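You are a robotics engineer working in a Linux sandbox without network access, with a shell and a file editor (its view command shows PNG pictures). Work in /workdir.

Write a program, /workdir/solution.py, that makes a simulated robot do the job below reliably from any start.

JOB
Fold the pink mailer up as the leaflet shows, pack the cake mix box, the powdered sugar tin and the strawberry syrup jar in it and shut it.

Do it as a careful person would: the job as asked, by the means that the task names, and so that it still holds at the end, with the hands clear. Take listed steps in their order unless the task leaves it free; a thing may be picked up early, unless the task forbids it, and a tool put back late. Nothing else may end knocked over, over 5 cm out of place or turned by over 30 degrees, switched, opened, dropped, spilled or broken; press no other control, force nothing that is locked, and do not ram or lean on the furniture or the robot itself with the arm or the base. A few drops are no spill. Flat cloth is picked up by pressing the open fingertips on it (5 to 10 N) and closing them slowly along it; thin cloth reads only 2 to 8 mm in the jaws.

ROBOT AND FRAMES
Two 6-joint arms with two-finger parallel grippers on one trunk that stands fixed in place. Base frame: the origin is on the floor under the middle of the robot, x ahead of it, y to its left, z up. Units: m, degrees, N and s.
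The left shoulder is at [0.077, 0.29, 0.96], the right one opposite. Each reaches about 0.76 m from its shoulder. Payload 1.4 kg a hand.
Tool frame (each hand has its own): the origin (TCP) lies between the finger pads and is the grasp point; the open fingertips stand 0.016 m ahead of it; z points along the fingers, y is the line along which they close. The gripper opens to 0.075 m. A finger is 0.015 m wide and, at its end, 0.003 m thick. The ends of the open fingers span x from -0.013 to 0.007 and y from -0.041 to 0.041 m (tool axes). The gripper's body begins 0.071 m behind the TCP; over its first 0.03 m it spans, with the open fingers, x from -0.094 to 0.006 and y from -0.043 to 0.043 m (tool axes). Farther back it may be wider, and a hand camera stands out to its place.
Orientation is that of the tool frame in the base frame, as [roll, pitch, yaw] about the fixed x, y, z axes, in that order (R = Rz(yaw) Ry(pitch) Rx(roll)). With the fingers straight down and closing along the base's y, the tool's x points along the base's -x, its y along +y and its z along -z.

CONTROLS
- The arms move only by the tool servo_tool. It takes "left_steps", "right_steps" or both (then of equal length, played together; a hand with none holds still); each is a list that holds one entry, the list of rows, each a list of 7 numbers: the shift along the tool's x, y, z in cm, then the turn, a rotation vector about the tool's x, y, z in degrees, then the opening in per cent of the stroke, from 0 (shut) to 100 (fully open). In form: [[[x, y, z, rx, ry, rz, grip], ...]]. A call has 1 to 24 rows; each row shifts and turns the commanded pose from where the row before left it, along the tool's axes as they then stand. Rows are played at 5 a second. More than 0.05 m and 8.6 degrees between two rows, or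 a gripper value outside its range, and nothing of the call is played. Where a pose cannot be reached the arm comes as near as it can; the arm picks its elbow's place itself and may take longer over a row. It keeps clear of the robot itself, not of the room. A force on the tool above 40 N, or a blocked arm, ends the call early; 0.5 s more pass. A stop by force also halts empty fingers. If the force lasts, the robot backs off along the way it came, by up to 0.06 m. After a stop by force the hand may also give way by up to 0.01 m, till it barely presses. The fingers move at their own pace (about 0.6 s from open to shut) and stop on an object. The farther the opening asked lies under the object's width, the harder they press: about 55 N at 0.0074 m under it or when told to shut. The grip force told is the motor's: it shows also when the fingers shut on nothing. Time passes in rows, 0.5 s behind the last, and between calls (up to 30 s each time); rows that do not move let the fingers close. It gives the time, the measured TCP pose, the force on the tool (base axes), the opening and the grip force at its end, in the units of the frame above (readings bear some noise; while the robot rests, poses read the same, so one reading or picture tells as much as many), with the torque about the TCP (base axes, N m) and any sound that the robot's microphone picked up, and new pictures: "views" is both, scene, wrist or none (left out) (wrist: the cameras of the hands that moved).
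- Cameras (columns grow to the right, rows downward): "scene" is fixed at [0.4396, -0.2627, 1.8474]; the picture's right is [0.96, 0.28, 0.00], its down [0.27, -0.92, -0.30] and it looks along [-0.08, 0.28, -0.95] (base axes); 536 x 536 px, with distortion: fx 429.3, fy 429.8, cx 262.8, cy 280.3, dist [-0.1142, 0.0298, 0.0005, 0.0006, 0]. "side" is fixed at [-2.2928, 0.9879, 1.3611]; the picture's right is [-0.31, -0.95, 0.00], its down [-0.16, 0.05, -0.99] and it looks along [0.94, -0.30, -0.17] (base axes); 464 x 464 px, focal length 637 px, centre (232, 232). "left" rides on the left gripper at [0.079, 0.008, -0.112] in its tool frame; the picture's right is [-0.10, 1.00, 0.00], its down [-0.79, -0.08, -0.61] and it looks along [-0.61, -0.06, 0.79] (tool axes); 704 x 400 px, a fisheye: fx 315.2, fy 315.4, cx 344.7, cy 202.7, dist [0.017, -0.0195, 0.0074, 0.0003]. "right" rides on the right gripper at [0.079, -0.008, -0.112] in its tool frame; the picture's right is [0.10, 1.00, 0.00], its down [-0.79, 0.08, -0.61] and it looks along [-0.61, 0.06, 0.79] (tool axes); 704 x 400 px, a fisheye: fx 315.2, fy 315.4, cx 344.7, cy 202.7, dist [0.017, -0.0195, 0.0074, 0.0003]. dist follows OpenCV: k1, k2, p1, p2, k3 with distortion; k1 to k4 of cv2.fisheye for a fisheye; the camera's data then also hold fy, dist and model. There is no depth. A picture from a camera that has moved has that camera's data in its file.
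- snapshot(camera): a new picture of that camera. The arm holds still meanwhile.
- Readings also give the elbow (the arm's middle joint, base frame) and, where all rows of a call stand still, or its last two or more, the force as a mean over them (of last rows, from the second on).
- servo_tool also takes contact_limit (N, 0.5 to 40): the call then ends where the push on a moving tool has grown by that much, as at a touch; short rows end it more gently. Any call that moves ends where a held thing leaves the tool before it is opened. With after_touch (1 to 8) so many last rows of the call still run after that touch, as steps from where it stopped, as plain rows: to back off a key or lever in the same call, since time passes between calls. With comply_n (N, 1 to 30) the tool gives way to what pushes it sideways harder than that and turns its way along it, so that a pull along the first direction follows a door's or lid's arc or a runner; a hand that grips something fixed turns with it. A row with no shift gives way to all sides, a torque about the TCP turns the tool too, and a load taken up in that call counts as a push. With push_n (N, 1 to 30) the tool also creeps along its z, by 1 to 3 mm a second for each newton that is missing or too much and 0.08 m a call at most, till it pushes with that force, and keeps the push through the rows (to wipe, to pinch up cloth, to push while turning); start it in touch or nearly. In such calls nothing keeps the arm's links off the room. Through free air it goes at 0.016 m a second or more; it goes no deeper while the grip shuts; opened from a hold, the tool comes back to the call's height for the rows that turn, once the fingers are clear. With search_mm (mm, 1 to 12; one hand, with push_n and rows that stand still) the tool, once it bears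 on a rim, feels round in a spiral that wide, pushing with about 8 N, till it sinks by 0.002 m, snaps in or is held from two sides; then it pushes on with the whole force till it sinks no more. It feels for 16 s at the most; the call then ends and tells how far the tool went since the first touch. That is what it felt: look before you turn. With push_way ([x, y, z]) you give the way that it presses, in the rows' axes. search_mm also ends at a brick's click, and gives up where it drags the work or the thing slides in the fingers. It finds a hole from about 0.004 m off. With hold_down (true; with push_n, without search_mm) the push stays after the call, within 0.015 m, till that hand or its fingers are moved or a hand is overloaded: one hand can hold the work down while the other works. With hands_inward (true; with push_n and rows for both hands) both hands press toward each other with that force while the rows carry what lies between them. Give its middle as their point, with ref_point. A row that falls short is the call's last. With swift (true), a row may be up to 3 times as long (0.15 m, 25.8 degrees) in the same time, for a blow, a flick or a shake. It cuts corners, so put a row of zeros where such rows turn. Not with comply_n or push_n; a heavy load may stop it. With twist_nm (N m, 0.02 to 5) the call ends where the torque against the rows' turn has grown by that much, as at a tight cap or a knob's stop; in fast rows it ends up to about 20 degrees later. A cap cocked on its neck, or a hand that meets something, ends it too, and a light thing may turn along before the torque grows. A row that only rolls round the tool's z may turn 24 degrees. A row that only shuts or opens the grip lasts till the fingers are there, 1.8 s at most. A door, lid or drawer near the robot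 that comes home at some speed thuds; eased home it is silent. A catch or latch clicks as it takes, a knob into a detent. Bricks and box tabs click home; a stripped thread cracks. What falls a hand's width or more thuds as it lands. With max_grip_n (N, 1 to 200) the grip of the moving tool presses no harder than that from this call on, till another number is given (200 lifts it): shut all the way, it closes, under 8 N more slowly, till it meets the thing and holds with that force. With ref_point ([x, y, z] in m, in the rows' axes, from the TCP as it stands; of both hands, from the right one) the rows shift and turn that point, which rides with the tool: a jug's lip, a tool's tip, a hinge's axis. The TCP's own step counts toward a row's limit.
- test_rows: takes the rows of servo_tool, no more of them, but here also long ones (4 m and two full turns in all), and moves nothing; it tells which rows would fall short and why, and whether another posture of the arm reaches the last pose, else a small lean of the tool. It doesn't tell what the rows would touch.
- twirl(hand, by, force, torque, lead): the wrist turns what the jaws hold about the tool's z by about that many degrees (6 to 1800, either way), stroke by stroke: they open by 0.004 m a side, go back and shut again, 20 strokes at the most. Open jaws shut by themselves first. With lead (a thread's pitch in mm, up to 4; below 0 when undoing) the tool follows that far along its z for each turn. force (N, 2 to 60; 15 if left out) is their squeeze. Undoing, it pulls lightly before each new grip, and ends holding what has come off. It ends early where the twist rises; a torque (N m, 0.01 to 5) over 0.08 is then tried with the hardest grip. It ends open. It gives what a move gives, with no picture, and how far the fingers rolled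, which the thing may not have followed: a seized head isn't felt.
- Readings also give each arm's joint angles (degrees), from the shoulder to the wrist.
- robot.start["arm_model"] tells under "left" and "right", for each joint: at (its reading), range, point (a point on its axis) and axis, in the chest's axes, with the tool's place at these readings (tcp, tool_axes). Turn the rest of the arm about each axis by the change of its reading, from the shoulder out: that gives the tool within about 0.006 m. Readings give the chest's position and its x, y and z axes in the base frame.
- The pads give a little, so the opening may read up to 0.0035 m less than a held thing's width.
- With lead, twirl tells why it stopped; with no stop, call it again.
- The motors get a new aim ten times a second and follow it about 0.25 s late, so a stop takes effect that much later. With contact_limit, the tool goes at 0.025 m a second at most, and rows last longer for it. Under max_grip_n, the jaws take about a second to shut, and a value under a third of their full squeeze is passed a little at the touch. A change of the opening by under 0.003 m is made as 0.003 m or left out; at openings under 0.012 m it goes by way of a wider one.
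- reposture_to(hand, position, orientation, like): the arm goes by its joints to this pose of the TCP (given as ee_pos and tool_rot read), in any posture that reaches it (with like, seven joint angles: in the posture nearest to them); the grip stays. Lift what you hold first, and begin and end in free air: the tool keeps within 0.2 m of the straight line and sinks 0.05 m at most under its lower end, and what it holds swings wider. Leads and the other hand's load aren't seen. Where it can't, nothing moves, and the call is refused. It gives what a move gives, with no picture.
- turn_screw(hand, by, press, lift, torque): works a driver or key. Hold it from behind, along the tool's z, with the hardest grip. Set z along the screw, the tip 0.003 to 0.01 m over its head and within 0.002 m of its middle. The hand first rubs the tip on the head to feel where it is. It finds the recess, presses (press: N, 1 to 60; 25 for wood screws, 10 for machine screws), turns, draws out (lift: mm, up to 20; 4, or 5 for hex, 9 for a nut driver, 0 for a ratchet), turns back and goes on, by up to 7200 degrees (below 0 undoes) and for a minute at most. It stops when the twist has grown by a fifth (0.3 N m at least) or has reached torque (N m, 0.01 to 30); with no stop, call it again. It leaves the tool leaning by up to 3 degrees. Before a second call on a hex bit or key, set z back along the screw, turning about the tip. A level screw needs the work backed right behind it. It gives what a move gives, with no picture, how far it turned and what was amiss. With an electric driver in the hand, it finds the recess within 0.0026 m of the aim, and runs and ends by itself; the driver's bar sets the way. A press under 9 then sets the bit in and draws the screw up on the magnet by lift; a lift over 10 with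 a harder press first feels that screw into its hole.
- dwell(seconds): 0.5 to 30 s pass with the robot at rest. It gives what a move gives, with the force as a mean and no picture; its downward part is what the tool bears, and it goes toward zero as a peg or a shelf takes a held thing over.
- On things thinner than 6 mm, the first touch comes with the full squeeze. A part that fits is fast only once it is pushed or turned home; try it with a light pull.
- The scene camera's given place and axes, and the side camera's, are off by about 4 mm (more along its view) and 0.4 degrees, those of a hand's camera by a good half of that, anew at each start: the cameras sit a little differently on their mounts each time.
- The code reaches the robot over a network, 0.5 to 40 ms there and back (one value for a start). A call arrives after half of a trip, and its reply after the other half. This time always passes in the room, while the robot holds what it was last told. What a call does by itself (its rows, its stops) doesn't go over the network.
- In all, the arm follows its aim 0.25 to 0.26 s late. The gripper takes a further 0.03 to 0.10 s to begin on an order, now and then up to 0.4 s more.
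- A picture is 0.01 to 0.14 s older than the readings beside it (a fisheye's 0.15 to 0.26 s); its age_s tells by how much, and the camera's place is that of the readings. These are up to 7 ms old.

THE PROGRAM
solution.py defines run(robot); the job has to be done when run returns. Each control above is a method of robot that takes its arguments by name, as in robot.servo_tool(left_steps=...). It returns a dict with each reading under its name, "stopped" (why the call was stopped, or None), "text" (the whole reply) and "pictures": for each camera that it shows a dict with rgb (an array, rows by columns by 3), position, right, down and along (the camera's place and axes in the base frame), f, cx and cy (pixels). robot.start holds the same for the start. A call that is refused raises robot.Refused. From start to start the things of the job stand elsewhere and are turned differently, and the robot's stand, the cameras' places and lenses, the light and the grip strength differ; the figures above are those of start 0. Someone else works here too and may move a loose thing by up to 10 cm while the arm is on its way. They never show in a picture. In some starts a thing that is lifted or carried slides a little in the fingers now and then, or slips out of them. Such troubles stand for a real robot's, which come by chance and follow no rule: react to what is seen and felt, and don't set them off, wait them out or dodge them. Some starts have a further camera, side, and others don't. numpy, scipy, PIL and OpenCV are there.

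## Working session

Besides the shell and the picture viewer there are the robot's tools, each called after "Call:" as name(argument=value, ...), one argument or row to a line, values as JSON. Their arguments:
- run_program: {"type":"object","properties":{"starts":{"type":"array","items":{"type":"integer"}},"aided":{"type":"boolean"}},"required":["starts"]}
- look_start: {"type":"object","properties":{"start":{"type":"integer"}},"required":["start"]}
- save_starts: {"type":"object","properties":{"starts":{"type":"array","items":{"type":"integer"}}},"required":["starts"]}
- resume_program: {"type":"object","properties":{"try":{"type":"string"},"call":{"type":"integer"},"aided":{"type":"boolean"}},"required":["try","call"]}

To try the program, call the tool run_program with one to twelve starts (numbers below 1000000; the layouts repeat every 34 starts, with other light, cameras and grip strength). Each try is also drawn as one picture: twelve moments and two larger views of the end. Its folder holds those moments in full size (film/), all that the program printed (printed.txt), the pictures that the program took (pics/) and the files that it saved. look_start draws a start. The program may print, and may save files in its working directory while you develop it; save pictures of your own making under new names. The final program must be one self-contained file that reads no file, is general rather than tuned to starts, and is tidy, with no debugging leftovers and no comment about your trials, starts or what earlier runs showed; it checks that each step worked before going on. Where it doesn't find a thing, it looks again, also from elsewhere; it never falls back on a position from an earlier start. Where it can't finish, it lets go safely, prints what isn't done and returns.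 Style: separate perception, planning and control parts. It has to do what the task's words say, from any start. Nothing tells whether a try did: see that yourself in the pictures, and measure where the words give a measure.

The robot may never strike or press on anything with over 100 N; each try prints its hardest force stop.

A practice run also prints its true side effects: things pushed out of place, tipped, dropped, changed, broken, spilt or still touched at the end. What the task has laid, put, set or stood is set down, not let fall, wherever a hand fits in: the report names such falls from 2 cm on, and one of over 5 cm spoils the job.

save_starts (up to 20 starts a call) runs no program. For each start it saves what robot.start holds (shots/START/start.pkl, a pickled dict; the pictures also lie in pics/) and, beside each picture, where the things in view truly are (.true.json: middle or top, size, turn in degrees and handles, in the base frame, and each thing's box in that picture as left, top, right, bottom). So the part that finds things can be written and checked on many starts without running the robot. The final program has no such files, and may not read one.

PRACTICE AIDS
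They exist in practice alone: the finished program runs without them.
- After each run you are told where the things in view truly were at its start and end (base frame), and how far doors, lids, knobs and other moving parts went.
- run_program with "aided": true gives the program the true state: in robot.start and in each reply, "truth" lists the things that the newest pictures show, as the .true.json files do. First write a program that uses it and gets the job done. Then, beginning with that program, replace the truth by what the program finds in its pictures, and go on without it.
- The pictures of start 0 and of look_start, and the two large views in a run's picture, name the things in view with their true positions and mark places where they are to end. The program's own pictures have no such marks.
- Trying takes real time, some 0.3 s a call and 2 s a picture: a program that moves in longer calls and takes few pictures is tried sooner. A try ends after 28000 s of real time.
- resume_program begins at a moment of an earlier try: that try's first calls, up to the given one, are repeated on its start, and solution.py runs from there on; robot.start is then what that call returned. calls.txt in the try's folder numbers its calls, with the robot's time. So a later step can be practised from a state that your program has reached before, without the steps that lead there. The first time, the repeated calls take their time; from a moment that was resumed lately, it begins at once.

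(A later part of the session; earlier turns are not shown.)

```bash
cd /workdir; cat src/e_planning.py src/f_control.py
```

```text
# ---------------------------------------------------------------------------------------------
# Planning: poses, clearance, routes
# ---------------------------------------------------------------------------------------------

@dataclass
class Way:
    """A waypoint of one hand."""
    pose: np.ndarray
    width: float = 0
    force: np.ndarray = field(default_factory=lambda: np.zeros(3))     # pressed on the world, base axes
    at: np.ndarray = field(default_factory=tip)                        # where it acts, tool frame
    angles: dict = field(default_factory=dict)                         # creases as they then stand
    touch: tuple = ()                                                  # panels that the fingers may meet
    room: float = 12                                                   # the clearance that is ample here
    carry: np.ndarray = field(default_factory=lambda: np.eye(4))       # how the mailer has then been moved

    def moved(self, F, x=0, y=0, z=0):
        """The same waypoint, shifted along the axes of frame F and without force."""
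        return replace(self, pose=shift(*F[:3, :3] @ (x, y, z)) @ self.pose, force=np.zeros(3))

    def pressing(self, F, force, at=None):
        return replace(self, force=F[:3, :3] @ np.array(force, float), at=self.at if at is None else at)


def way(F, point, camera, lean=(0, 0), width=0, finger=0, **more):
    """Fingers down at a point of frame F. The camera lies toward the heading `camera`, and the hand's
    top leans by `lean` toward x and y. `finger` picks the tip that is placed: 1, -1, or 0 for the middle."""
    at = tip(finger * width / 2)
    R = turn((-lean[1], lean[0], 0)) @ rz(camera + 180) @ DOWN
    return Way(F @ frame(R, np.array(point) - R @ at), width, at=at, **more)


class Stance:
    """An arm at a waypoint, with what is needed to measure its clearance."""

    def __init__(self, arm, w):
        q, self.room = arm.joints(w.pose)
        self.pose, self.width, self.load = w.pose, w.width, arm.load
        self.true = balls(links(arm.hand, q + arm.offsets), w.width) + arm.base_error
        if w.force.any():
            q = q + arm.torques(q, w) / STIFFNESS
            self.room = min(self.room, room_of(q) + 2)
        self.read = balls(links(arm.hand, q), w.width)

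    def ease(self):
        """Room to the joint limits and to the trunk's plate: 1 is ample, 0 is none."""
        over = np.concatenate([self.read, self.true])[:, ::2] - (160, 868)
        plate = np.where(over.max(1) > 0, np.hypot(*np.maximum(over, 0).T), over.max(1)) - np.tile(RADII, 2)
        return min(self.room / 7, (plate.min() + 4) / 14)

    def clearance(self, mailer, blocks=(), touch=(), wanted=12):
        """Room to the table, the mailer and the blocks, in parts of what is wanted."""
        hand = hand_points(self.width)
        points = np.vstack([apply(self.pose, np.vstack([hand, self.load])), self.true[HAND_BALLS:]])
        radii = np.r_[np.zeros(len(hand) + len(self.load)), RADII[HAND_BALLS:]]
        frames = np.array(list(mailer.frames().values()) + [b.pose for b in blocks])
        edges = np.concatenate([EDGES] + [[b.edges] for b in blocks])
        middle, half = np.array([(CARD / 2, 0)] * len(EDGES) + [(b.size[2] / 2,) * 2 for b in blocks]).T[:, :, None]
        local = (points - frames[:, None, :3, 3]) @ frames[:, :3, :3]
        beside = (local[..., :2] @ edges[..., :2].transpose(0, 2, 1) + edges[:, None, :, 2]).max(-1)
        gaps = np.hypot(beside.clip(0), (np.abs(local[..., 2] - middle) - half).clip(0)) - radii
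        height = points[:, 2] - radii - TABLE - CARD
        if touch:
            fingers = np.arange(len(points)) < (len(hand) if 'palm' in touch else 2 * len(FINGER))
            flat = (frames[:, 2, 2] > 0.99) & (np.abs(frames[:, 2, 3] - TABLE) < 10)
            met = [i for i, name in enumerate(NAMES + [b.name for b in blocks]) if name in touch or (flat[i] and name in PANELS)]
            gaps[np.ix_(met, fingers)] = np.inf
            height[fingers] += np.where(hand[fingers[:len(hand)], 2] > -20, np.inf, 4)
        return min(gaps.min() - 3, height.min()) / wanted


def arms_gap(one, other):
    """Room between stances of the two arms, as the controller reckons it and as it truly is."""
    least = np.inf
    for side in ('read', 'true'):
        a, b = (np.vstack([getattr(s, side) for s in stances]) for stances in (one, other))
        least = min(least, (cdist(a, b) - np.tile(RADII, len(one))[:, None] - np.tile(RADII, len(other))).min())
    return (least + 3) / 15


class Block:
    """An upright box or cylinder; its frame lies in the middle of its foot."""

    def __init__(self, name, pose, size, round_=False):
        self.name, self.pose, self.size, self.round = name, pose, np.array(size, float), round_
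        turns = np.arange(0, 360, 30)
        self.outline = self.size[:2] / 2 * (np.c_[cos(turns), sin(turns)] if round_ else [(1, 1), (-1, 1), (-1, -1), (1, -1)])
        self.edges = edge_lines(self.outline)

    def at(self, pose):
        return Block(self.name, pose, self.size, self.round)

    def corners(self):
        return apply(self.pose, [(x, y, z) for z in (0, self.size[2]) for x, y in self.outline])


PARKED = {hand: way(np.eye(4), (250, 400 * s, 980), 180 + 20 * s) for hand, s in zip(HANDS, SIDES)}


class Planner:
    """Rates and chooses ways for the arms among the mailer and the blocks."""

    def __init__(self, arms):
        self.arms = arms
        self.mailer = None
        self.blocks = []
        self.table = None       # lines round the part of the table that things were seen to stand on

    def rate(self, hand, ways, beat=-np.inf):
        """The least room along the waypoints (1 at most), and their stances. Gives up below `beat`."""
        stances, worst = [], 1.0
        for w in ways:
            stances.append(Stance(self.arms[hand], w))
            worst = min(worst, stances[-1].ease())
            if worst <= beat:
                return worst, stances
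        for w, stance in zip(ways, stances):
            mailer = Mailer(w.carry @ self.mailer.pose, {**self.mailer.angles, **w.angles})
            worst = min(worst, stance.clearance(mailer, self.blocks, w.touch, w.room))
            if worst <= beat:
                break
        return worst, stances

    def best(self, options, beside=(), floor=0.0, rated=None):
        """Of options (cost, hand, waypoints, ...), the one with the most room less its cost, and that
        value. `beside` are stances of the other arm; `rated` keeps ratings from call to call."""
        chosen, value = None, floor
        rated = {} if rated is None else rated
        for option in sorted(options, key=lambda o: o[0]):
            cost, hand, ways = option[:3]
            if 1 - cost <= value:
                break
            if id(option) not in rated:
                rated[id(option)] = self.rate(hand, ways, value + cost if not beside else cost)
            room, stances = rated[id(option)]
            if beside and room - cost > value:
                room = min(room, arms_gap(stances, beside))
            if room - cost > value:
                chosen, value = option, room - cost
        return chosen, value

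    def best_pair(self, workers, helpers):
        """The best of the workers' options together with one of the other hand's (hand -> options)."""
        ranked, rated = [], {}
        for option in workers:
            room, stances = self.rate(option[1], option[2], option[0])
            if room > option[0]:
                ranked.append((room - option[0], option, stances))
        chosen, value = None, 0.0
        for own, option, stances in sorted(ranked, key=lambda r: -r[0]):
            if own <= value:
                break
            helper, helps = self.best(helpers[OTHER[option[1]]], stances, value + option[0], rated)
            if helper:
                chosen, value = (option, helper), min(own, helps - option[0])
        return chosen, value

    def route(self, goals, wanted=20):
        """Waypoints that take the hands in `goals` there through free air: hand -> list, of equal lengths."""
        rng = np.random.default_rng(0)
        for extra in (0, 4, 9):
            nodes = {hand: self._stops(hand, goals.get(hand), extra, rng) for hand in HANDS}
            legs = {}
            path = self._search(nodes, lambda a, b: self._free(nodes, legs, a, b, wanted))
            if path:
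                return {hand: [w for a, b in zip(path, path[1:]) for w in legs[hand, a[k], b[k]][0]]
                        for k, hand in enumerate(HANDS) if hand in goals}
        raise Trouble('no free route for the arms')

    def _stops(self, hand, goal, extra, rng):
        """Joint angles and widths of the start, the goal and places to pass by."""
        arm = self.arms[hand]
        ends = [arm.goal] + ([goal] if goal else [])
        passes = []
        if goal:
            for end in ends:
                passes += [end.moved(np.eye(4), z=60), end.moved(end.pose, z=-50).moved(np.eye(4), z=110)]
            passes.append(replace(PARKED[hand], width=goal.width))
            for k in range(extra):
                near = blend(ends[k % 2].pose, PARKED[hand].pose, rng.uniform(0, 0.7))
                passes.append(Way(shift(*rng.normal((0, 0, 50), 50)) @ near, ends[k % 2].width))
        stops = [(*arm.joints(w.pose), w.width) for w in ends + passes]
        return [(q, width) for k, (q, room, width) in enumerate(stops) if k < len(ends) or room > 3]

    @staticmethod
    def _search(nodes, free):
        """Shortest path over pairs of stops; legs are tested only when they are about to be used."""
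        Q = [np.array([q for q, _ in nodes[hand]]) for hand in HANDS]
        cost = [np.abs((q[:, None] - q) * (1, 1, 1, .6, .6, .4)).max(-1) for q in Q]
        pairs = list(product(*(range(len(q)) for q in Q)))
        goal = tuple(min(1, len(q) - 1) for q in Q)

        def length(a, b):
            parts = [cost[k][a[k], b[k]] for k in (0, 1)]
            return max(parts) + 0.3 * min(parts) + 0.05

        queue, seen = [(0, 0, [(0, 0)])], set()
        while queue:
            _, gone, path = heappop(queue)
            if path[-1] in seen or (len(path) > 1 and not free(*path[-2:])):
                continue
            if path[-1] == goal:
                return path
            seen.add(path[-1])
            for pair in pairs:
                if pair not in seen:
                    far = gone + length(path[-1], pair)
                    heappush(queue, (far + length(pair, goal), far, path + [pair]))
        return None

    def _free(self, nodes, legs, a, b, wanted, count=12):
        for k, hand in enumerate(HANDS):
            if (hand, a[k], b[k]) not in legs:
                arm, (qa, wa), (qb, wb) = self.arms[hand], nodes[hand][a[k]], nodes[hand][b[k]]
                ways = [Way(arm.pose_at(qa + (qb - qa) * t), wa + (wb - wa) * t) for t in np.linspace(0, 1, count + 1)]
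                stances = [Stance(arm, w) for w in ways]
                ok = True
                if a[k] != b[k]:
                    rooms = [min(s.ease() * 2, s.clearance(self.mailer, self.blocks, (), wanted)) for s in stances]
                    ok = self._keeps(rooms, a[k] == 0, b[k] == 1)
                legs[hand, a[k], b[k]] = ways[1:], stances, ok
        (_, left, left_ok), (_, right, right_ok) = (legs[hand, a[k], b[k]] for k, hand in enumerate(HANDS))
        return left_ok and right_ok and self._keeps([0.7 * arms_gap([a], [b]) for a, b in zip(left, right)], True, True)

    @staticmethod
    def _keeps(rooms, from_start, to_goal):
        """Whether a leg keeps its room; next to the route's ends it may have as little as they have."""
        needed = np.ones(len(rooms))
        fade = np.linspace(0, 1.5, len(rooms))
        if from_start:
            needed = np.minimum(needed, rooms[0] - 0.1 + fade)
        if to_goal:
            needed = np.minimum(needed, rooms[-1] - 0.1 + fade[::-1])
        return bool((np.array(rooms) >= needed).all())
# ---------------------------------------------------------------------------------------------
# Control
# ---------------------------------------------------------------------------------------------

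STIFFNESS = np.array([80, 80, 80, 10, 10, 10.]) * 1000      # N mm for each radian
BACKLASH = np.radians([.2, .12, .07, .08, .15, .04])
FRICTION = np.radians([.39, .5, .4, .85, .72, .8])
SAG = np.radians([0, -.15, -.2, 0, 0, 0])
MAX_ROWS, ROW = 24, (49, 8.5)


class Stopped(Trouble):
    """A move ended before its last row."""


def read_pose(reply, hand):
    R = Rotation.from_euler('xyz', reply[hand + '_tool_rot'], degrees=True).as_matrix()
    return frame(R, np.array(reply[hand + '_ee_pos']) * 1000)


class Arm:
    """One arm: its readings, what it was last told, and the errors between readings and truth."""

    def __init__(self, hand, reply):
        self.hand = hand
        self.errors = np.zeros(15)          # joint offsets, shift of the base, shift and turn of the camera
        self.command = read_pose(reply, hand)
        self.sense = np.zeros(6)            # the way in which each joint last moved
        self.trim = np.zeros(6)
        self.holding = False                # while it is, the jaws are told to shut
        self.load = np.zeros((0, 3))        # points on what it carries, in the tool frame
        self.weight = 0.0
        self.read(reply)
        self.goal = Way(self.pose(), self.width)

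    @property
    def offsets(self):
        return self.errors[:6]

    @property
    def base_error(self):
        return self.errors[6:9]

    def read(self, reply):
        self.q = joints_for(self.hand, read_pose(reply, self.hand))[0]
        self.force = np.array(reply[self.hand + '_force'])
        self.width = reply[self.hand + '_gripper_width'] * 1000
        lag = joints_for(self.hand, self.command)[0] - self.q
        self.slack = BACKLASH * np.clip(1.5 * lag / self.friction(self.q), -1, 1)

    def pose_at(self, q, errors=None):
        errors = self.errors if errors is None else errors
        return shift(*errors[6:9]) @ forward(self.hand, q + errors[:6])

    def pose(self):
        """Where the tool truly is."""
        return self.pose_at(self.q - self.slack)

    def joints(self, pose):
        """The readings at which the tool truly has this pose, and their room to the limits."""
        q, room = joints_for(self.hand, shift(*-self.base_error) @ pose)
        q = q - self.offsets
        return q, min(room + 3, room_of(q))

    def friction(self, q, torques=0.0):
        """How far each joint trails its command; that grows with the load that it bears."""
        return FRICTION + 0.13 * np.abs(weight_torques(self.hand, q) - torques) / STIFFNESS

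    def torques(self, q, w):
        """What the joints must add to press as the waypoint asks and to bear the load."""
        force = w.force + (0, 0, self.weight)
        return jacobian(self.hand, q + self.offsets).T @ np.r_[force, np.cross(w.pose[:3, :3] @ w.at, w.force)]

    def aim(self, w):
        """The command that leads to a waypoint, led on by the joints' friction and by the force to be applied."""
        q = self.joints(w.pose)[0]
        sense = np.clip(self.sense + (q - self.joints(self.goal.pose)[0]) / np.radians(.15), -1, 1)
        self.trim[sense * self.sense <= 0] = 0
        self.sense, self.goal = sense, w
        torques = self.torques(q, w)
        lead = sense * (self.friction(q, torques) + BACKLASH) + SAG + self.trim + torques / STIFFNESS
        return forward(self.hand, np.clip(q + lead, LOW, HIGH))

    def rows(self, target, count):
        """So many rows that take the command to the target."""
        opening = 0 if self.holding else np.clip(self.goal.width / OPEN * 100, 0, 100)
        poses = [blend(self.command, target, t) for t in np.linspace(0, 1, count + 1)]
        steps = [inverse(a) @ b for a, b in zip(poses, poses[1:])]
        self.command = target
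        return [[round(float(v), 5) for v in (*step[:3, 3] / 10, *turn_vector(step[:3, :3]), opening)] for step in steps]

    def miss(self):
        """By how much the goal's working point is missed."""
        return apply(self.goal.pose, self.goal.at) - apply(self.pose(), self.goal.at)

    def lean_into_error(self):
        """Sets the lead of each joint that stands off its goal so that the next row takes it there."""
        error = self.joints(self.goal.pose)[0] - (self.q - self.slack)
        off = np.abs(error) > np.radians([.12, .12, .15, .25, .25, .4])
        short = off & (error * self.sense > 0.9 * np.abs(error))
        self.trim[short] += np.clip(0.8 * error[short], -.015, .015)
        self.trim[off & ~short] = 0
        self.sense[off] = np.sign(error[off])

    def forget_command(self, reply):
        self.command, self.sense, self.trim = read_pose(reply, self.hand), np.zeros(6), np.zeros(6)
        self.read(reply)
        self.goal = Way(self.pose(), self.goal.width)


def between(a, b, t):
    return replace(b, pose=blend(a.pose, b.pose, t), width=a.width + (b.width - a.width) * t,
                   force=a.force + (b.force - a.force) * t, at=a.at + (b.at - a.at) * t)


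class Rig:
    """Moves the arms along waypoints."""

    def __init__(self, robot):
        self.robot = robot
        self.reply = robot.start
        self.arms = {hand: Arm(hand, self.reply) for hand in HANDS}
        self.clicks = 0

    def move(self, paths, step=15, hold=0, views=None, carrying=False, **options):
        """Plays paths (hand -> waypoints) together, in rows of `step` mm, then `hold` rows at rest."""
        ways = {hand: w + w[-1:] * hold for hand, w in self._divide(paths, step).items()}
        done, count = 0, len(next(iter(ways.values())))
        while done < count:
            rows, served = {hand: [] for hand in ways}, []
            while done < count and len(served) <= MAX_ROWS - 4:
                aims = {hand: self.arms[hand].aim(path[done]) for hand, path in ways.items()}
                parts = int(max(max(np.divide(apart(self.arms[hand].command, aim), ROW)) for hand, aim in aims.items())) + 1
                for hand, aim in aims.items():
                    rows[hand] += self.arms[hand].rows(aim, parts)
                served += [done] * parts
                done += 1
            if views and done == count:
                options['views'] = views
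            try:
                self._take(self.robot.servo_tool(**{hand + '_steps': [r] for hand, r in rows.items()}, **options), paths)
            except Stopped as stop:
                # Card that springs off a finger is told like a lost load.
                let_go = re.search(r'row (\d+).*left the tool', str(stop))
                if carrying or not let_go:
                    raise
                done = served[np.clip(int(let_go[1]) - 1, 0, len(served) - 1)]

    def _divide(self, paths, step):
        paths = {hand: [self.arms[hand].goal] + list(ways) for hand, ways in paths.items()}
        count = max(map(len, paths.values()))
        paths = {hand: ways + ways[-1:] * (count - len(ways)) for hand, ways in paths.items()}
        progress = [0]
        for k in range(count - 1):
            spans = [(*apart(w[k].pose, w[k + 1].pose), np.linalg.norm(w[k].force - w[k + 1].force)) for w in paths.values()]
            progress.append(progress[-1] + max((np.array(spans) / (step, min(0.3 * step, 6.5), 3)).max(), 1e-3))
        marks = np.linspace(0, progress[-1], int(np.ceil(progress[-1])) + 1)[1:]
        places = [(min(int(p), count - 2), p) for p in np.interp(marks, progress, range(count))]
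        return {hand: [between(w[k], w[k + 1], p - k) for k, p in places] for hand, w in paths.items()}

    def _take(self, reply, hands):
        self.reply = reply
        self.clicks += sum(line.count('click') for line in reply['text'].splitlines() if line.startswith('heard'))
        for arm in self.arms.values():
            arm.read(reply)
        if reply['stopped'] or 'short' in reply['text']:
            for hand in hands:
                self.arms[hand].forget_command(reply)
            raise Stopped(reply['stopped'] or 'a pose could not be reached')

    def settle(self, hands, within=1.5, tries=3):
        """Works off what friction leaves between the hands and their goals."""
        for _ in range(tries):
            off = [hand for hand in hands if np.linalg.norm(self.arms[hand].miss()) > within]
            if not off:
                return
            for hand in off:
                self.arms[hand].lean_into_error()
            self.move({hand: [self.arms[hand].goal] for hand in off}, hold=1)

    def grip(self, hand, width, force=200, hold=0):
        """Sets the jaws and leaves the arm as it is; gives the width that they reach."""
        arm = self.arms[hand]
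        arm.holding, arm.goal = width == 0, replace(arm.goal, width=width)
        arm.load, arm.weight = np.zeros((0, 3)), 0.0
        self.move({hand: [arm.goal]}, hold=hold, max_grip_n=force)
        for _ in range(3):
            if self.reply[hand + '_grip_force'] > 0.5 * min(force, 40) or abs(arm.width - width) < 2.5:
                break
            self.move({hand: [arm.goal]}, hold=1)
        if arm.holding:
            arm.goal = replace(arm.goal, width=arm.width)
        return arm.width
```

```bash
cd /workdir; cat src/g_steps.py
```

```text
# ---------------------------------------------------------------------------------------------
# Planning: the moves of each step
# ---------------------------------------------------------------------------------------------

CREASE_MOMENT = {'front': 300, 'back ear': 90, 'inner': 170, 'wing': 160}     # N mm
WALL_LEAN = 34


def kind(name):
    return name if isinstance(name, str) else name[0]


def pinch_lift_ways(mailer, name, along, camera, lean, top):
    """Open jaws across a flat panel: hover, set down, and roll about the inner tip to `top` degrees."""
    E, length = mailer.crease(name), PANELS[name].length
    inner = -1 if camera == 0 else 1
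    width = min(OPEN, length + 11)
    touch = (name,)
    down = way(E, (along, width - length - 7, CARD + 6 * abs(sin(lean))), camera, (lean, -2), width, inner, touch=touch)
    pivot = E @ shift(along, width - length - 7, CARD)
    rolled = [replace(down, pose=pivot @ frame(rx(-a)) @ inverse(pivot) @ down.pose, angles={name: a}) for a in (0, top / 2, top)]
    return [down.moved(E, z=45), down] + [w.pressing(E, (0, 0, -n)) for w, n in zip(rolled, (20, 20, 14))]


def pinch_lift_options(mailer, name, places, tops):
    return [(0.004 * abs(lean) + 0.015 * (tops[0] - top) + 0.02 * k, hand, pinch_lift_ways(mailer, name, along, camera, lean, top), top)
            for hand, camera, lean, top, (k, along) in product(HANDS, (0, 180), (0, 15, -15, 30, -30), tops, enumerate(places))]


def scoop_ways(mailer, name, along, camera, lean, last):
    """The inner face of one finger comes down outside a lifted panel's edge and folds it to `last` degrees."""
    E, length, first = mailer.crease(name), PANELS[name].length, mailer.angle(name)
    outer = 1 if camera == 0 else -1
    force = CREASE_MOMENT[kind(name)] / length
    ways = []
    for a in np.linspace(first, last, 9):
        radius = length - np.interp(a, [10, 60, 90], [1, 10, 15])
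        behind = a - np.interp(a, [10, 25, 60, 90], [5, 10, 4, 1.5])
        w = way(E, (along, -radius * cos(behind), CARD / 2 + radius * sin(behind)), camera,
                (lean, -np.interp(a, [10, 60, 120, 160], [15, 15, 5, 0])), np.interp(a, [10, 60, 90], [45, 35, 24]),
                outer, angles={name: a}, touch=(name,))
        inward, onward = np.interp(a, [10, 50, 80], [1.2, .8, 0]) * force, (a > first) * np.interp(a, [130, 150], [0.9, 2 if name == 'front' else 1]) * force
        ways.append(w.pressing(E, (0, inward * cos(a) + onward * sin(a), onward * cos(a) - inward * sin(a))))
    return [ways[0].moved(E, y=-13, z=50), ways[0].moved(E, y=-13)] + ways


def hold_options(mailer, hand, places, states, press):
    """Shut fingertips that press on the card at one of the places while the creases pass through `states`."""
    options = []
    toward = np.degrees(np.arctan2(*apply(inverse(mailer.pose), MOUNT[hand])[1::-1]))
    leans = [(0, 0)] + list(product((22, 40), (0, 35, -35, 70, -70, 105, -105)))
    for (k, place), (tilt, side), camera in product(enumerate(places), leans, (0, 50, -50, 95, -95)):
        if tilt > 30 and abs(wrap(side - camera)) > 125:
            continue
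        lean = tilt * cos(toward + side), tilt * sin(toward + side)
        down = way(mailer.pose, (*place, CARD + 4 * sin(tilt)), toward + camera, lean, touch=('base',))
        options.append((0.004 * tilt + 0.05 * k, hand, [down.moved(mailer.pose, z=45), down.pressing(mailer.pose, (0, 0, -press))] +
                        [replace(down, angles=s) for s in states]))
    return options


def scoop_plan(planner, name, places, last, holds, press):
    mailer = planner.mailer
    states = [{name: a} for a in (mailer.angle(name), 90, 120, last)]
    workers = [(0.004 * abs(lean) + 0.02 * k, hand, scoop_ways(mailer, name, along, camera, lean, last), (along, camera, lean))
               for hand, camera, lean, (k, along) in product(HANDS, (0, 180), (0, 15, -15, 30, -30), enumerate(places))]
    helpers = {hand: hold_options(mailer, hand, holds, states, press) for hand in HANDS}
    return planner.best_pair(workers, helpers)


def touching(w, mailer, name, force=0.0):
    """The waypoint, shifted till its fingers just touch a panel's outer face, and pushing on it."""
    F = mailer.bent(w.angles).frames()[name]
    outline = np.array(PANELS[name].outline, np.float32)
    points = apply(inverse(F) @ w.pose, hand_points(w.width)[:2 * len(FINGER)])
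    near = points[np.abs(points[:, 2]) < 45]
    beyond = np.array([-cv2.pointPolygonTest(outline, (float(x), float(y)), True) for x, y, _ in near])
    depth = (near[:, 2] - 1.2 * np.maximum(beyond, 0) ** 1.5).max()
    return w.moved(F, z=-depth).pressing(F, (0, 0, force))


def clamp_options(mailer, name, angle, places, states, height=45, width=50):
    """Jaws that come down astride a standing wall and hold it at `angle`."""
    W = mailer.crease(name) @ about(rx(90 - angle), (0, 0, CARD / 2))
    options = {hand: [] for hand in HANDS}
    for hand, camera, lean, (k, along) in product(HANDS, (0, 180), (0, 15, -15, 30, -30, 42, -42), enumerate(places)):
        down = way(W, (along, 0, height), camera, (lean, 0), width, touch=(name,))
        shut = [replace(down, width=CARD, angles={name: angle, **s}) for s in states]
        options[hand].append((0.004 * abs(lean) + 0.04 * k, hand, [down.moved(W, z=60), down] + shut))
    return options


def front_ear_ways(mailer, side, wall, camera, swing, lean, last):
    """Shut fingers that sweep a front ear round, from behind its outer face."""
    name, M = ('front ear', side), mailer.pose
    ways = []
    for a in np.linspace(mailer.angle(name) - 8, last, 9):
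        angles = {'front': wall, name: a}
        point = apply(inverse(M) @ mailer.bent(angles).frames()[name], (side * 151, -110, 0))
        w = way(M, point, 90 + side * (camera + swing * (a / last - 0.5)), (side * lean[0], lean[1]), angles=angles, touch=(name,))
        ways.append(touching(w, mailer, name, 2.0 * (a > mailer.angle(name))))
    return [ways[0].moved(M, y=-14, z=55), ways[0].moved(M, y=-14)] + ways + [ways[5].moved(M, z=55)]


def front_ear_plan(planner, side, wall, last):
    mailer = planner.mailer
    workers = [(0.004 * np.hypot(*lean) + 0.001 * abs(camera - 90), hand, front_ear_ways(mailer, side, wall, camera, swing, lean, last))
               for camera, swing, lean in product((90, 120, 150, 180, 210), (0, 60), [(0, 0), (15, 0), (28, 0), (15, -15), (15, 15)])
               for hand in HANDS]
    states = [{('front ear', side): a} for a in (0, last)]
    return planner.best_pair(workers, clamp_options(mailer, 'front', wall, [-side * x for x in (45, 25, 65)], states))


def back_ear_options(mailer, side, hand, last):
    """Shut fingers that bend a standing back ear inward, from behind its outer face."""
    name, M = ('back ear', side), mailer.pose
    options = []
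    for lean, tilt in product((0, 12, 24), (34, 26)):
        ways = []
        for a in np.linspace(mailer.angle(name) - 8, last, 6):
            point = apply(inverse(M) @ mailer.bent({name: a}).frames()[name], (side * 148, 110, 0))
            w = way(M, point, -90, (side * lean, -tilt), angles={name: a}, touch=(name,))
            ways.append(touching(w, mailer, name, 2.0 * (a > mailer.angle(name))))
        options.append((0.004 * lean + 0.01 * (34 - tilt), hand, [ways[0].moved(M, x=side * 12, y=-30, z=50), ways[0].moved(M, x=side * 12)] + ways))
    return options


def crank_ways(mailer, side, spot, lean, stroke, back, splay, stop=92):
    """Jaws that take a standing back ear at `spot`. They first turn with it, so that the back wall rises
    by `stroke`, and then press it down to its stop while it pivots between them and the hand leans
    `back`. The ear is splayed, to keep the fingers off the front ear. Gives the waypoints of both parts."""
    name, M, first = ('back ear', side), mailer.pose, mailer.angle('back')
    ear = mailer.bent({name: 90}).frames()[name]
    point = apply(inverse(M) @ ear, (side * spot[0], spot[1], CARD / 2))
    start = way(M, point, -90, (0, lean), CARD, angles={name: 90, 'back': first}, touch=(name,))
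    pad = np.array([-4, 0, 8])

    def turned(wall, out, slip=0.0):
        angles = {name: 90 - out, 'back': wall}
        pose = mailer.bent(angles).frames()[name] @ inverse(ear) @ start.pose @ about(ry(slip), pad)
        return replace(start, pose=pose, angles=angles)

    rise = []
    for t in np.linspace(0, 1, 5):
        w = turned(first + t * stroke, t * splay)
        rise.append(w.pressing(M, (0, 0, -6 * (t > 0)), apply(inverse(w.pose) @ M, (side * 90, 5, 0))))
    rest = stop - first - stroke
    press = [turned(stop - rest + t * rest, splay, t * rest + t * t * back).pressing(M, (0, -2, -11), pad) for t in np.linspace(0, 1, 5)]
    opened = replace(start, width=40)
    return [opened.moved(M, y=-25, z=45), opened] + rise, press


def crank_options(mailer, hand, side):
    options = []
    for lean, end, back, splay in product(range(-6, 25, 3), (48, 45, 42), (0, 4, 8), (18, 23)):
        rise, press = crank_ways(mailer, side, (149, 101), lean, lean + end, back, splay)
        options.append((0.03 * max(60 - lean - end, 0) + 0.005 * (back + splay - 18), hand, rise + press, len(rise)))
    return options


def roll_ways(mailer, side, along, camera, lean, tilt, radius=26):
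    """Shut fingers lift a side by its edge. Then the jaws part, and the inner finger rolls it over the
    ears, close to the rim so that the rim takes its share of the bend, and closes it against the outer one."""
    outer, rim, inner = ('outer', side), ('rim', side), ('inner', side)
    E, start = mailer.crease(outer), mailer.angle(inner) + mailer.angle(rim)
    touch = (outer, rim, inner)
    finger = -1 if camera == 0 else 1

    def state(wall, top):
        share = np.interp(top - start, [0, 24, 100, 170], [0, 12, 80, 85])
        return {outer: wall, rim: share, inner: top - share}

    def spot(angles, r):
        return apply(inverse(E) @ mailer.bent(angles).frames()[inner], (side * (188 + r), side * along, 0))

    lift = []
    for wall, top, overlap, width in [(0, 0, 20, 0), (5, 14, 20, 0), (15, 27, 24, 0), (35, 27, 28, 10), (55, 26, 30, 30)]:
        angles = state(wall, start + top)
        edge, slope = spot(angles, 71), max(wall + start + top, 90 - tilt)
        overlap = min(overlap, (edge[2] - 6) / sin(slope))
        point = edge + overlap * np.array([0, cos(slope), -sin(slope)]) - (4 - width / 10) * np.array([0, sin(slope), cos(slope)])
        w = way(E, point, camera, (lean, -tilt), width, finger, angles=angles, touch=touch)
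        lift.append(w.pressing(E, np.array([0, 1.4, 1.3 * cos(wall + 20)]) * (wall > 0)))
    for wall, top, r, back, force in [(72, start + 21, 38, 24, (1.3, 0)), (86, start + 18, radius, 16, (1.8, -1)),
                                      (90, start + 35, radius, 10, (3.8, -3)), (90, 75, radius, 4, (2.5, -4.5)),
                                      (90, 95, radius, 0, (1.2, -5))]:
        angles = state(wall, top)
        w = way(E, spot(angles, r), camera, (lean, -back), 52, finger, angles=angles, touch=touch)
        lift.append(touching(w, mailer, inner).pressing(E, (0, *force)))
    close = []
    for t, (top, r, slack, down) in zip(np.linspace(0, 1, 5), [(115, 0, 10, 5), (135, 2, 7, 5), (148, 8, 4, 4), (156, 20, 3, 2), (160, 33, 3, 1)]):
        angles = state(90, top)
        point = spot(angles, radius + r) * (1 - t, 1, 1) + (t * side * 10, 0, 0)
        w = way(E, point, camera, (lean + t * (-side * WALL_LEAN - lean), 0), point[1] + 1.5 + slack, finger, angles=angles,
                touch=touch + (('front ear', side), ('back ear', side), 'palm'))
        close.append(w.pressing(E, (0, 0, -down)))
    return [lift[0].moved(E, y=-50, z=50), lift[0].moved(E, y=-16)] + lift, close + [astride(mailer, side, 18, 12), astride(mailer, side, 10, 12, 20)]


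def astride(mailer, side, height, width, press=0):
    """Jaws on both faces of a rolled side, leaning clear of the lid; from low enough, the palm bears on the rim."""
    angles = {('outer', side): 90, ('rim', side): 90, ('inner', side): 90}
    w = way(mailer.pose, (side * 104.5, 10, height), -90, (0, -WALL_LEAN), width, angles=angles,
            touch=(*angles, ('front ear', side), ('back ear', side), 'palm'))
    return w.pressing(mailer.pose, (0, 0, -press), np.array([6., 0, -71])) if press else w


def roll_options(mailer, side, hand):
    options = []
    for along, lean, tilt in product((0, -12), (18, 25, 32), (35, 28)):
        lift, close = roll_ways(mailer, side, side * along, 90 + side * 90, -side * lean, tilt)
        options.append((0.004 * abs(lean - 25) + 0.01 * (35 - tilt) - 0.004 * along, hand, lift + close, len(lift)))
    return options


# Where the goods stand in the box, and how far the hand leans away from the lid to set them there.
PLACES = {'tin': ((32, 28), (38, 42)), 'cake': ((-32, 4), (26, 32)), 'jar': ((37, -28), (21, 26))}
WEIGHT = {'cake': 1.9, 'tin': 0.8, 'jar': 1.0}       # N


def grasp_of(good, lean, tilt=0, skew=0):
    """Open jaws round a good that stands at the origin, across its width."""
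    F = frame(rz(skew) @ ry(tilt), (0, 0, good.size[2] - np.interp(lean, [45, 60], [17, 13])))
    return way(F, (0, 2 + lean / 20, 0), -90, (0, -lean), min(OPEN, good.size[0] + 22), touch=(good.name, 'board'), room=6)


def set_at(grasp, pose, **changes):
    return replace(grasp, pose=pose @ grasp.pose, **changes)


def take_ways(grasp, source):
    down = set_at(grasp, source)
    return [down.moved(down.pose, z=-15).moved(source, z=50), down]


def pack_options(mailer, good):
    """Ways that take a good from where it stands and set it in its place in the box."""
    (x, y), leans = PLACES[good.name]
    options = []
    for hand, lean, spin, skew in product(HANDS, leans, range(0, 360, 20 if good.round else 180), (0, 15, -15) if good.round else (0,)):
        grasp, source, target = grasp_of(good, lean), good.pose @ frame(rz(spin)), mailer.pose @ frame(rz(skew), (x, y, CARD))
        put = set_at(grasp, target, width=good.size[0] + 7, room=1, touch=tuple(PLACES))
        ways = take_ways(grasp, source) + [put.moved(target, y=-20, z=100), put.moved(target, y=-3, z=45), put]
        options.append((0.004 * abs(skew) + 0.02 * abs(lean - leans[0]), hand, ways, source, target))
    return options


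def outside(points, edges):
    """How far points lie outside of an outline that is given by its lines."""
    return (points[..., :2] @ edges[:, :2].T + edges[:, 2]).max(-1)


def free_spots(planner, good, hand):
    """Poses on the table or the board, within the hand's easy reach, where a good may stand for a while."""
    board = next(b for b in planner.blocks if b.name == 'board')
    spots = np.array(list(product(range(280, 700, 20), range(-560, 560, 20), [TABLE])), float)
    radial = np.degrees(np.arctan2(*(spots - MOUNT[hand]).T[1::-1]))
    rim = np.vstack([good.outline, (good.outline + np.roll(good.outline, 1, 0)) / 2])
    poses, worth = [], []
    for spin in (0,) if good.round else (0, 30, -30, 60, -60):
        turns = np.array([rz(a - 90 + spin) for a in radial])
        feet = spots[:, None] + (turns[:, :, :2] @ rim.T).transpose(0, 2, 1)
        on_board = -outside(apply(inverse(board.pose), spots), board.edges) - 35
        room = np.minimum(outside(apply(inverse(board.pose), feet), board.edges).min(1) - 12, -outside(spots, planner.table) - 25)
        room = np.minimum(np.maximum(room, on_board), outside(apply(inverse(planner.mailer.pose), feet), EDGES[0]).min(1) - 40)
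        for b in planner.blocks:
            if b is not good and b is not board:
                room = np.minimum(room, outside(apply(inverse(b.pose), feet), b.edges).min(1) - 15)
        for k in np.flatnonzero(room > 0):
            poses.append(frame(turns[k], spots[k] + (0, 0, board.size[2] * (on_board[k] > 0))))
            worth.append(min(room[k], 25) - 0.15 * abs(np.linalg.norm(spots[k, :2] - MOUNT[hand][:2]) - 440) - 0.2 * abs(spin))
    chosen = []
    for k in np.argsort(worth)[::-1]:
        if len(chosen) < 10 and all(max(np.divide(apart(poses[k], c), (45, 20))) > 1 for c in chosen):
            chosen.append(poses[k])
    return chosen


def fetch_plan(planner, good):
    """Ways that take a far good in whatever grasp reaches it, and set it down where it can be taken anew."""
    slants = [(0, 0)] if good.round else list(product((0, 8, -8, 15, -15, 20, -20), (0, 10, -10, 18, -18, 25, -25)))
    takes = {hand: [] for hand in HANDS}
    for hand, lean, spin, (tilt, skew) in product(HANDS, (0, 15, 30, 42, 50, 55, 60, 64), range(0, 360, 10 if good.round else 180), slants):
        grasp, source = grasp_of(good, lean, tilt, skew), good.pose @ frame(rz(spin))
        takes[hand].append((0.003 * lean + 0.025 * np.hypot(tilt, skew), hand, take_ways(grasp, source), source, grasp))
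    for taken, value in sorted((planner.best(options, floor=-0.8) for options in takes.values()), key=lambda r: -r[1]):
        if not taken:
            break
        _, hand, ways, source, grasp = taken
        for spot in free_spots(planner, good, hand):
            options = []
            for spin in range(0, 360, 20 if good.round else 180):
                target = spot @ frame(rz(spin))
                over, put = take_ways(replace(grasp, width=min(OPEN, good.size[0] + 14)), target)
                options.append((0, hand, [over, put.moved(target, z=25), put], target))
            option = planner.best(options, floor=0.3)[0]
            if option and planner.best(pack_options(planner.mailer, good.at(spot)), floor=0.4)[0]:
                return (0, hand, ways + option[2], source, option[3]), value
    return None, value


def wing_ways(mailer, side, camera, lean, radius=50):
    """One finger sweeps a wing forward and round onto the lid, while the other one gets behind the lid."""
    name, M = ('wing', side), mailer.pose
    finger = int(np.sign(cos(camera)))
    ways = []
    for a in (mailer.angle(name) - 6, 20, 45, 70, 90, 110, 130, 145, 160):
        angles = {name: max(a, mailer.angle(name) - 6), 'lid': mailer.angle('lid') + np.interp(a, [0, 20, 90], [0, 6, 0])}
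        F = mailer.bent(angles).frames()[name]
        width = radius * sin(max(a, 90)) + np.interp(a, [90, 160], [13, 6])
        w = way(M, apply(inverse(M) @ F, (side * (97 + radius), 208, 0)), camera, (side * lean, 0), width, finger, angles=angles, touch=(name, 'lid'))
        force = CREASE_MOMENT['wing'] / radius * np.interp(a, [0, 20, 110, 145], [0, 0.7, 1, 0.3])
        ways.append(touching(w, mailer, name, force) if a <= 90 else w.pressing(F, (0, 0, force)))
    return [ways[0].moved(M, x=side * 35, y=14, z=30), ways[0].moved(M, y=14)] + ways + [ways[3].moved(M, x=side * 25, z=25)]


def wing_plan(planner, side):
    mailer, hand = planner.mailer, HANDS[side > 0]
    workers = [(0.003 * abs(lean - best), hand, wing_ways(mailer, side, 90 + side * facing, lean))
               for facing, best, leans in ((90, 55, (45, 55, 65)), (-90, 78, (72, 78, 85))) for lean in leans]
    states = [{('wing', side): a} for a in (0, 90, 160)]
    return planner.best_pair(workers, clamp_options(mailer, 'front', mailer.angle('front'), [-side * x for x in (30, 55)], states, 52, 24))


def drag_plan(planner, target, press):
    """Both hands press on the base and slide the mailer to the target pose."""
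    mailer = planner.mailer
    motions = [blend(mailer.pose, target, t) @ inverse(mailer.pose) for t in np.linspace(0, 1, 5)]
    options = {}
    for hand, side in zip(HANDS, (-1, 1)):
        options[hand] = []
        for cost, _, (over, down) in hold_options(mailer, hand, [(side * 70, 0), (side * 45, 0), (side * 60, -30)], [], press):
            ways = [replace(down, pose=m @ down.pose, carry=m) for m in motions]
            options[hand].append((cost, hand, [over] + ways + [ways[-1].moved(target, z=45)]))
    first = []
    for _ in range(4):
        option = planner.best([o for o in options['right'] if all(o is not f for f in first)])[0]
        first += [option] if option else []
    return planner.best_pair(first, options)
```

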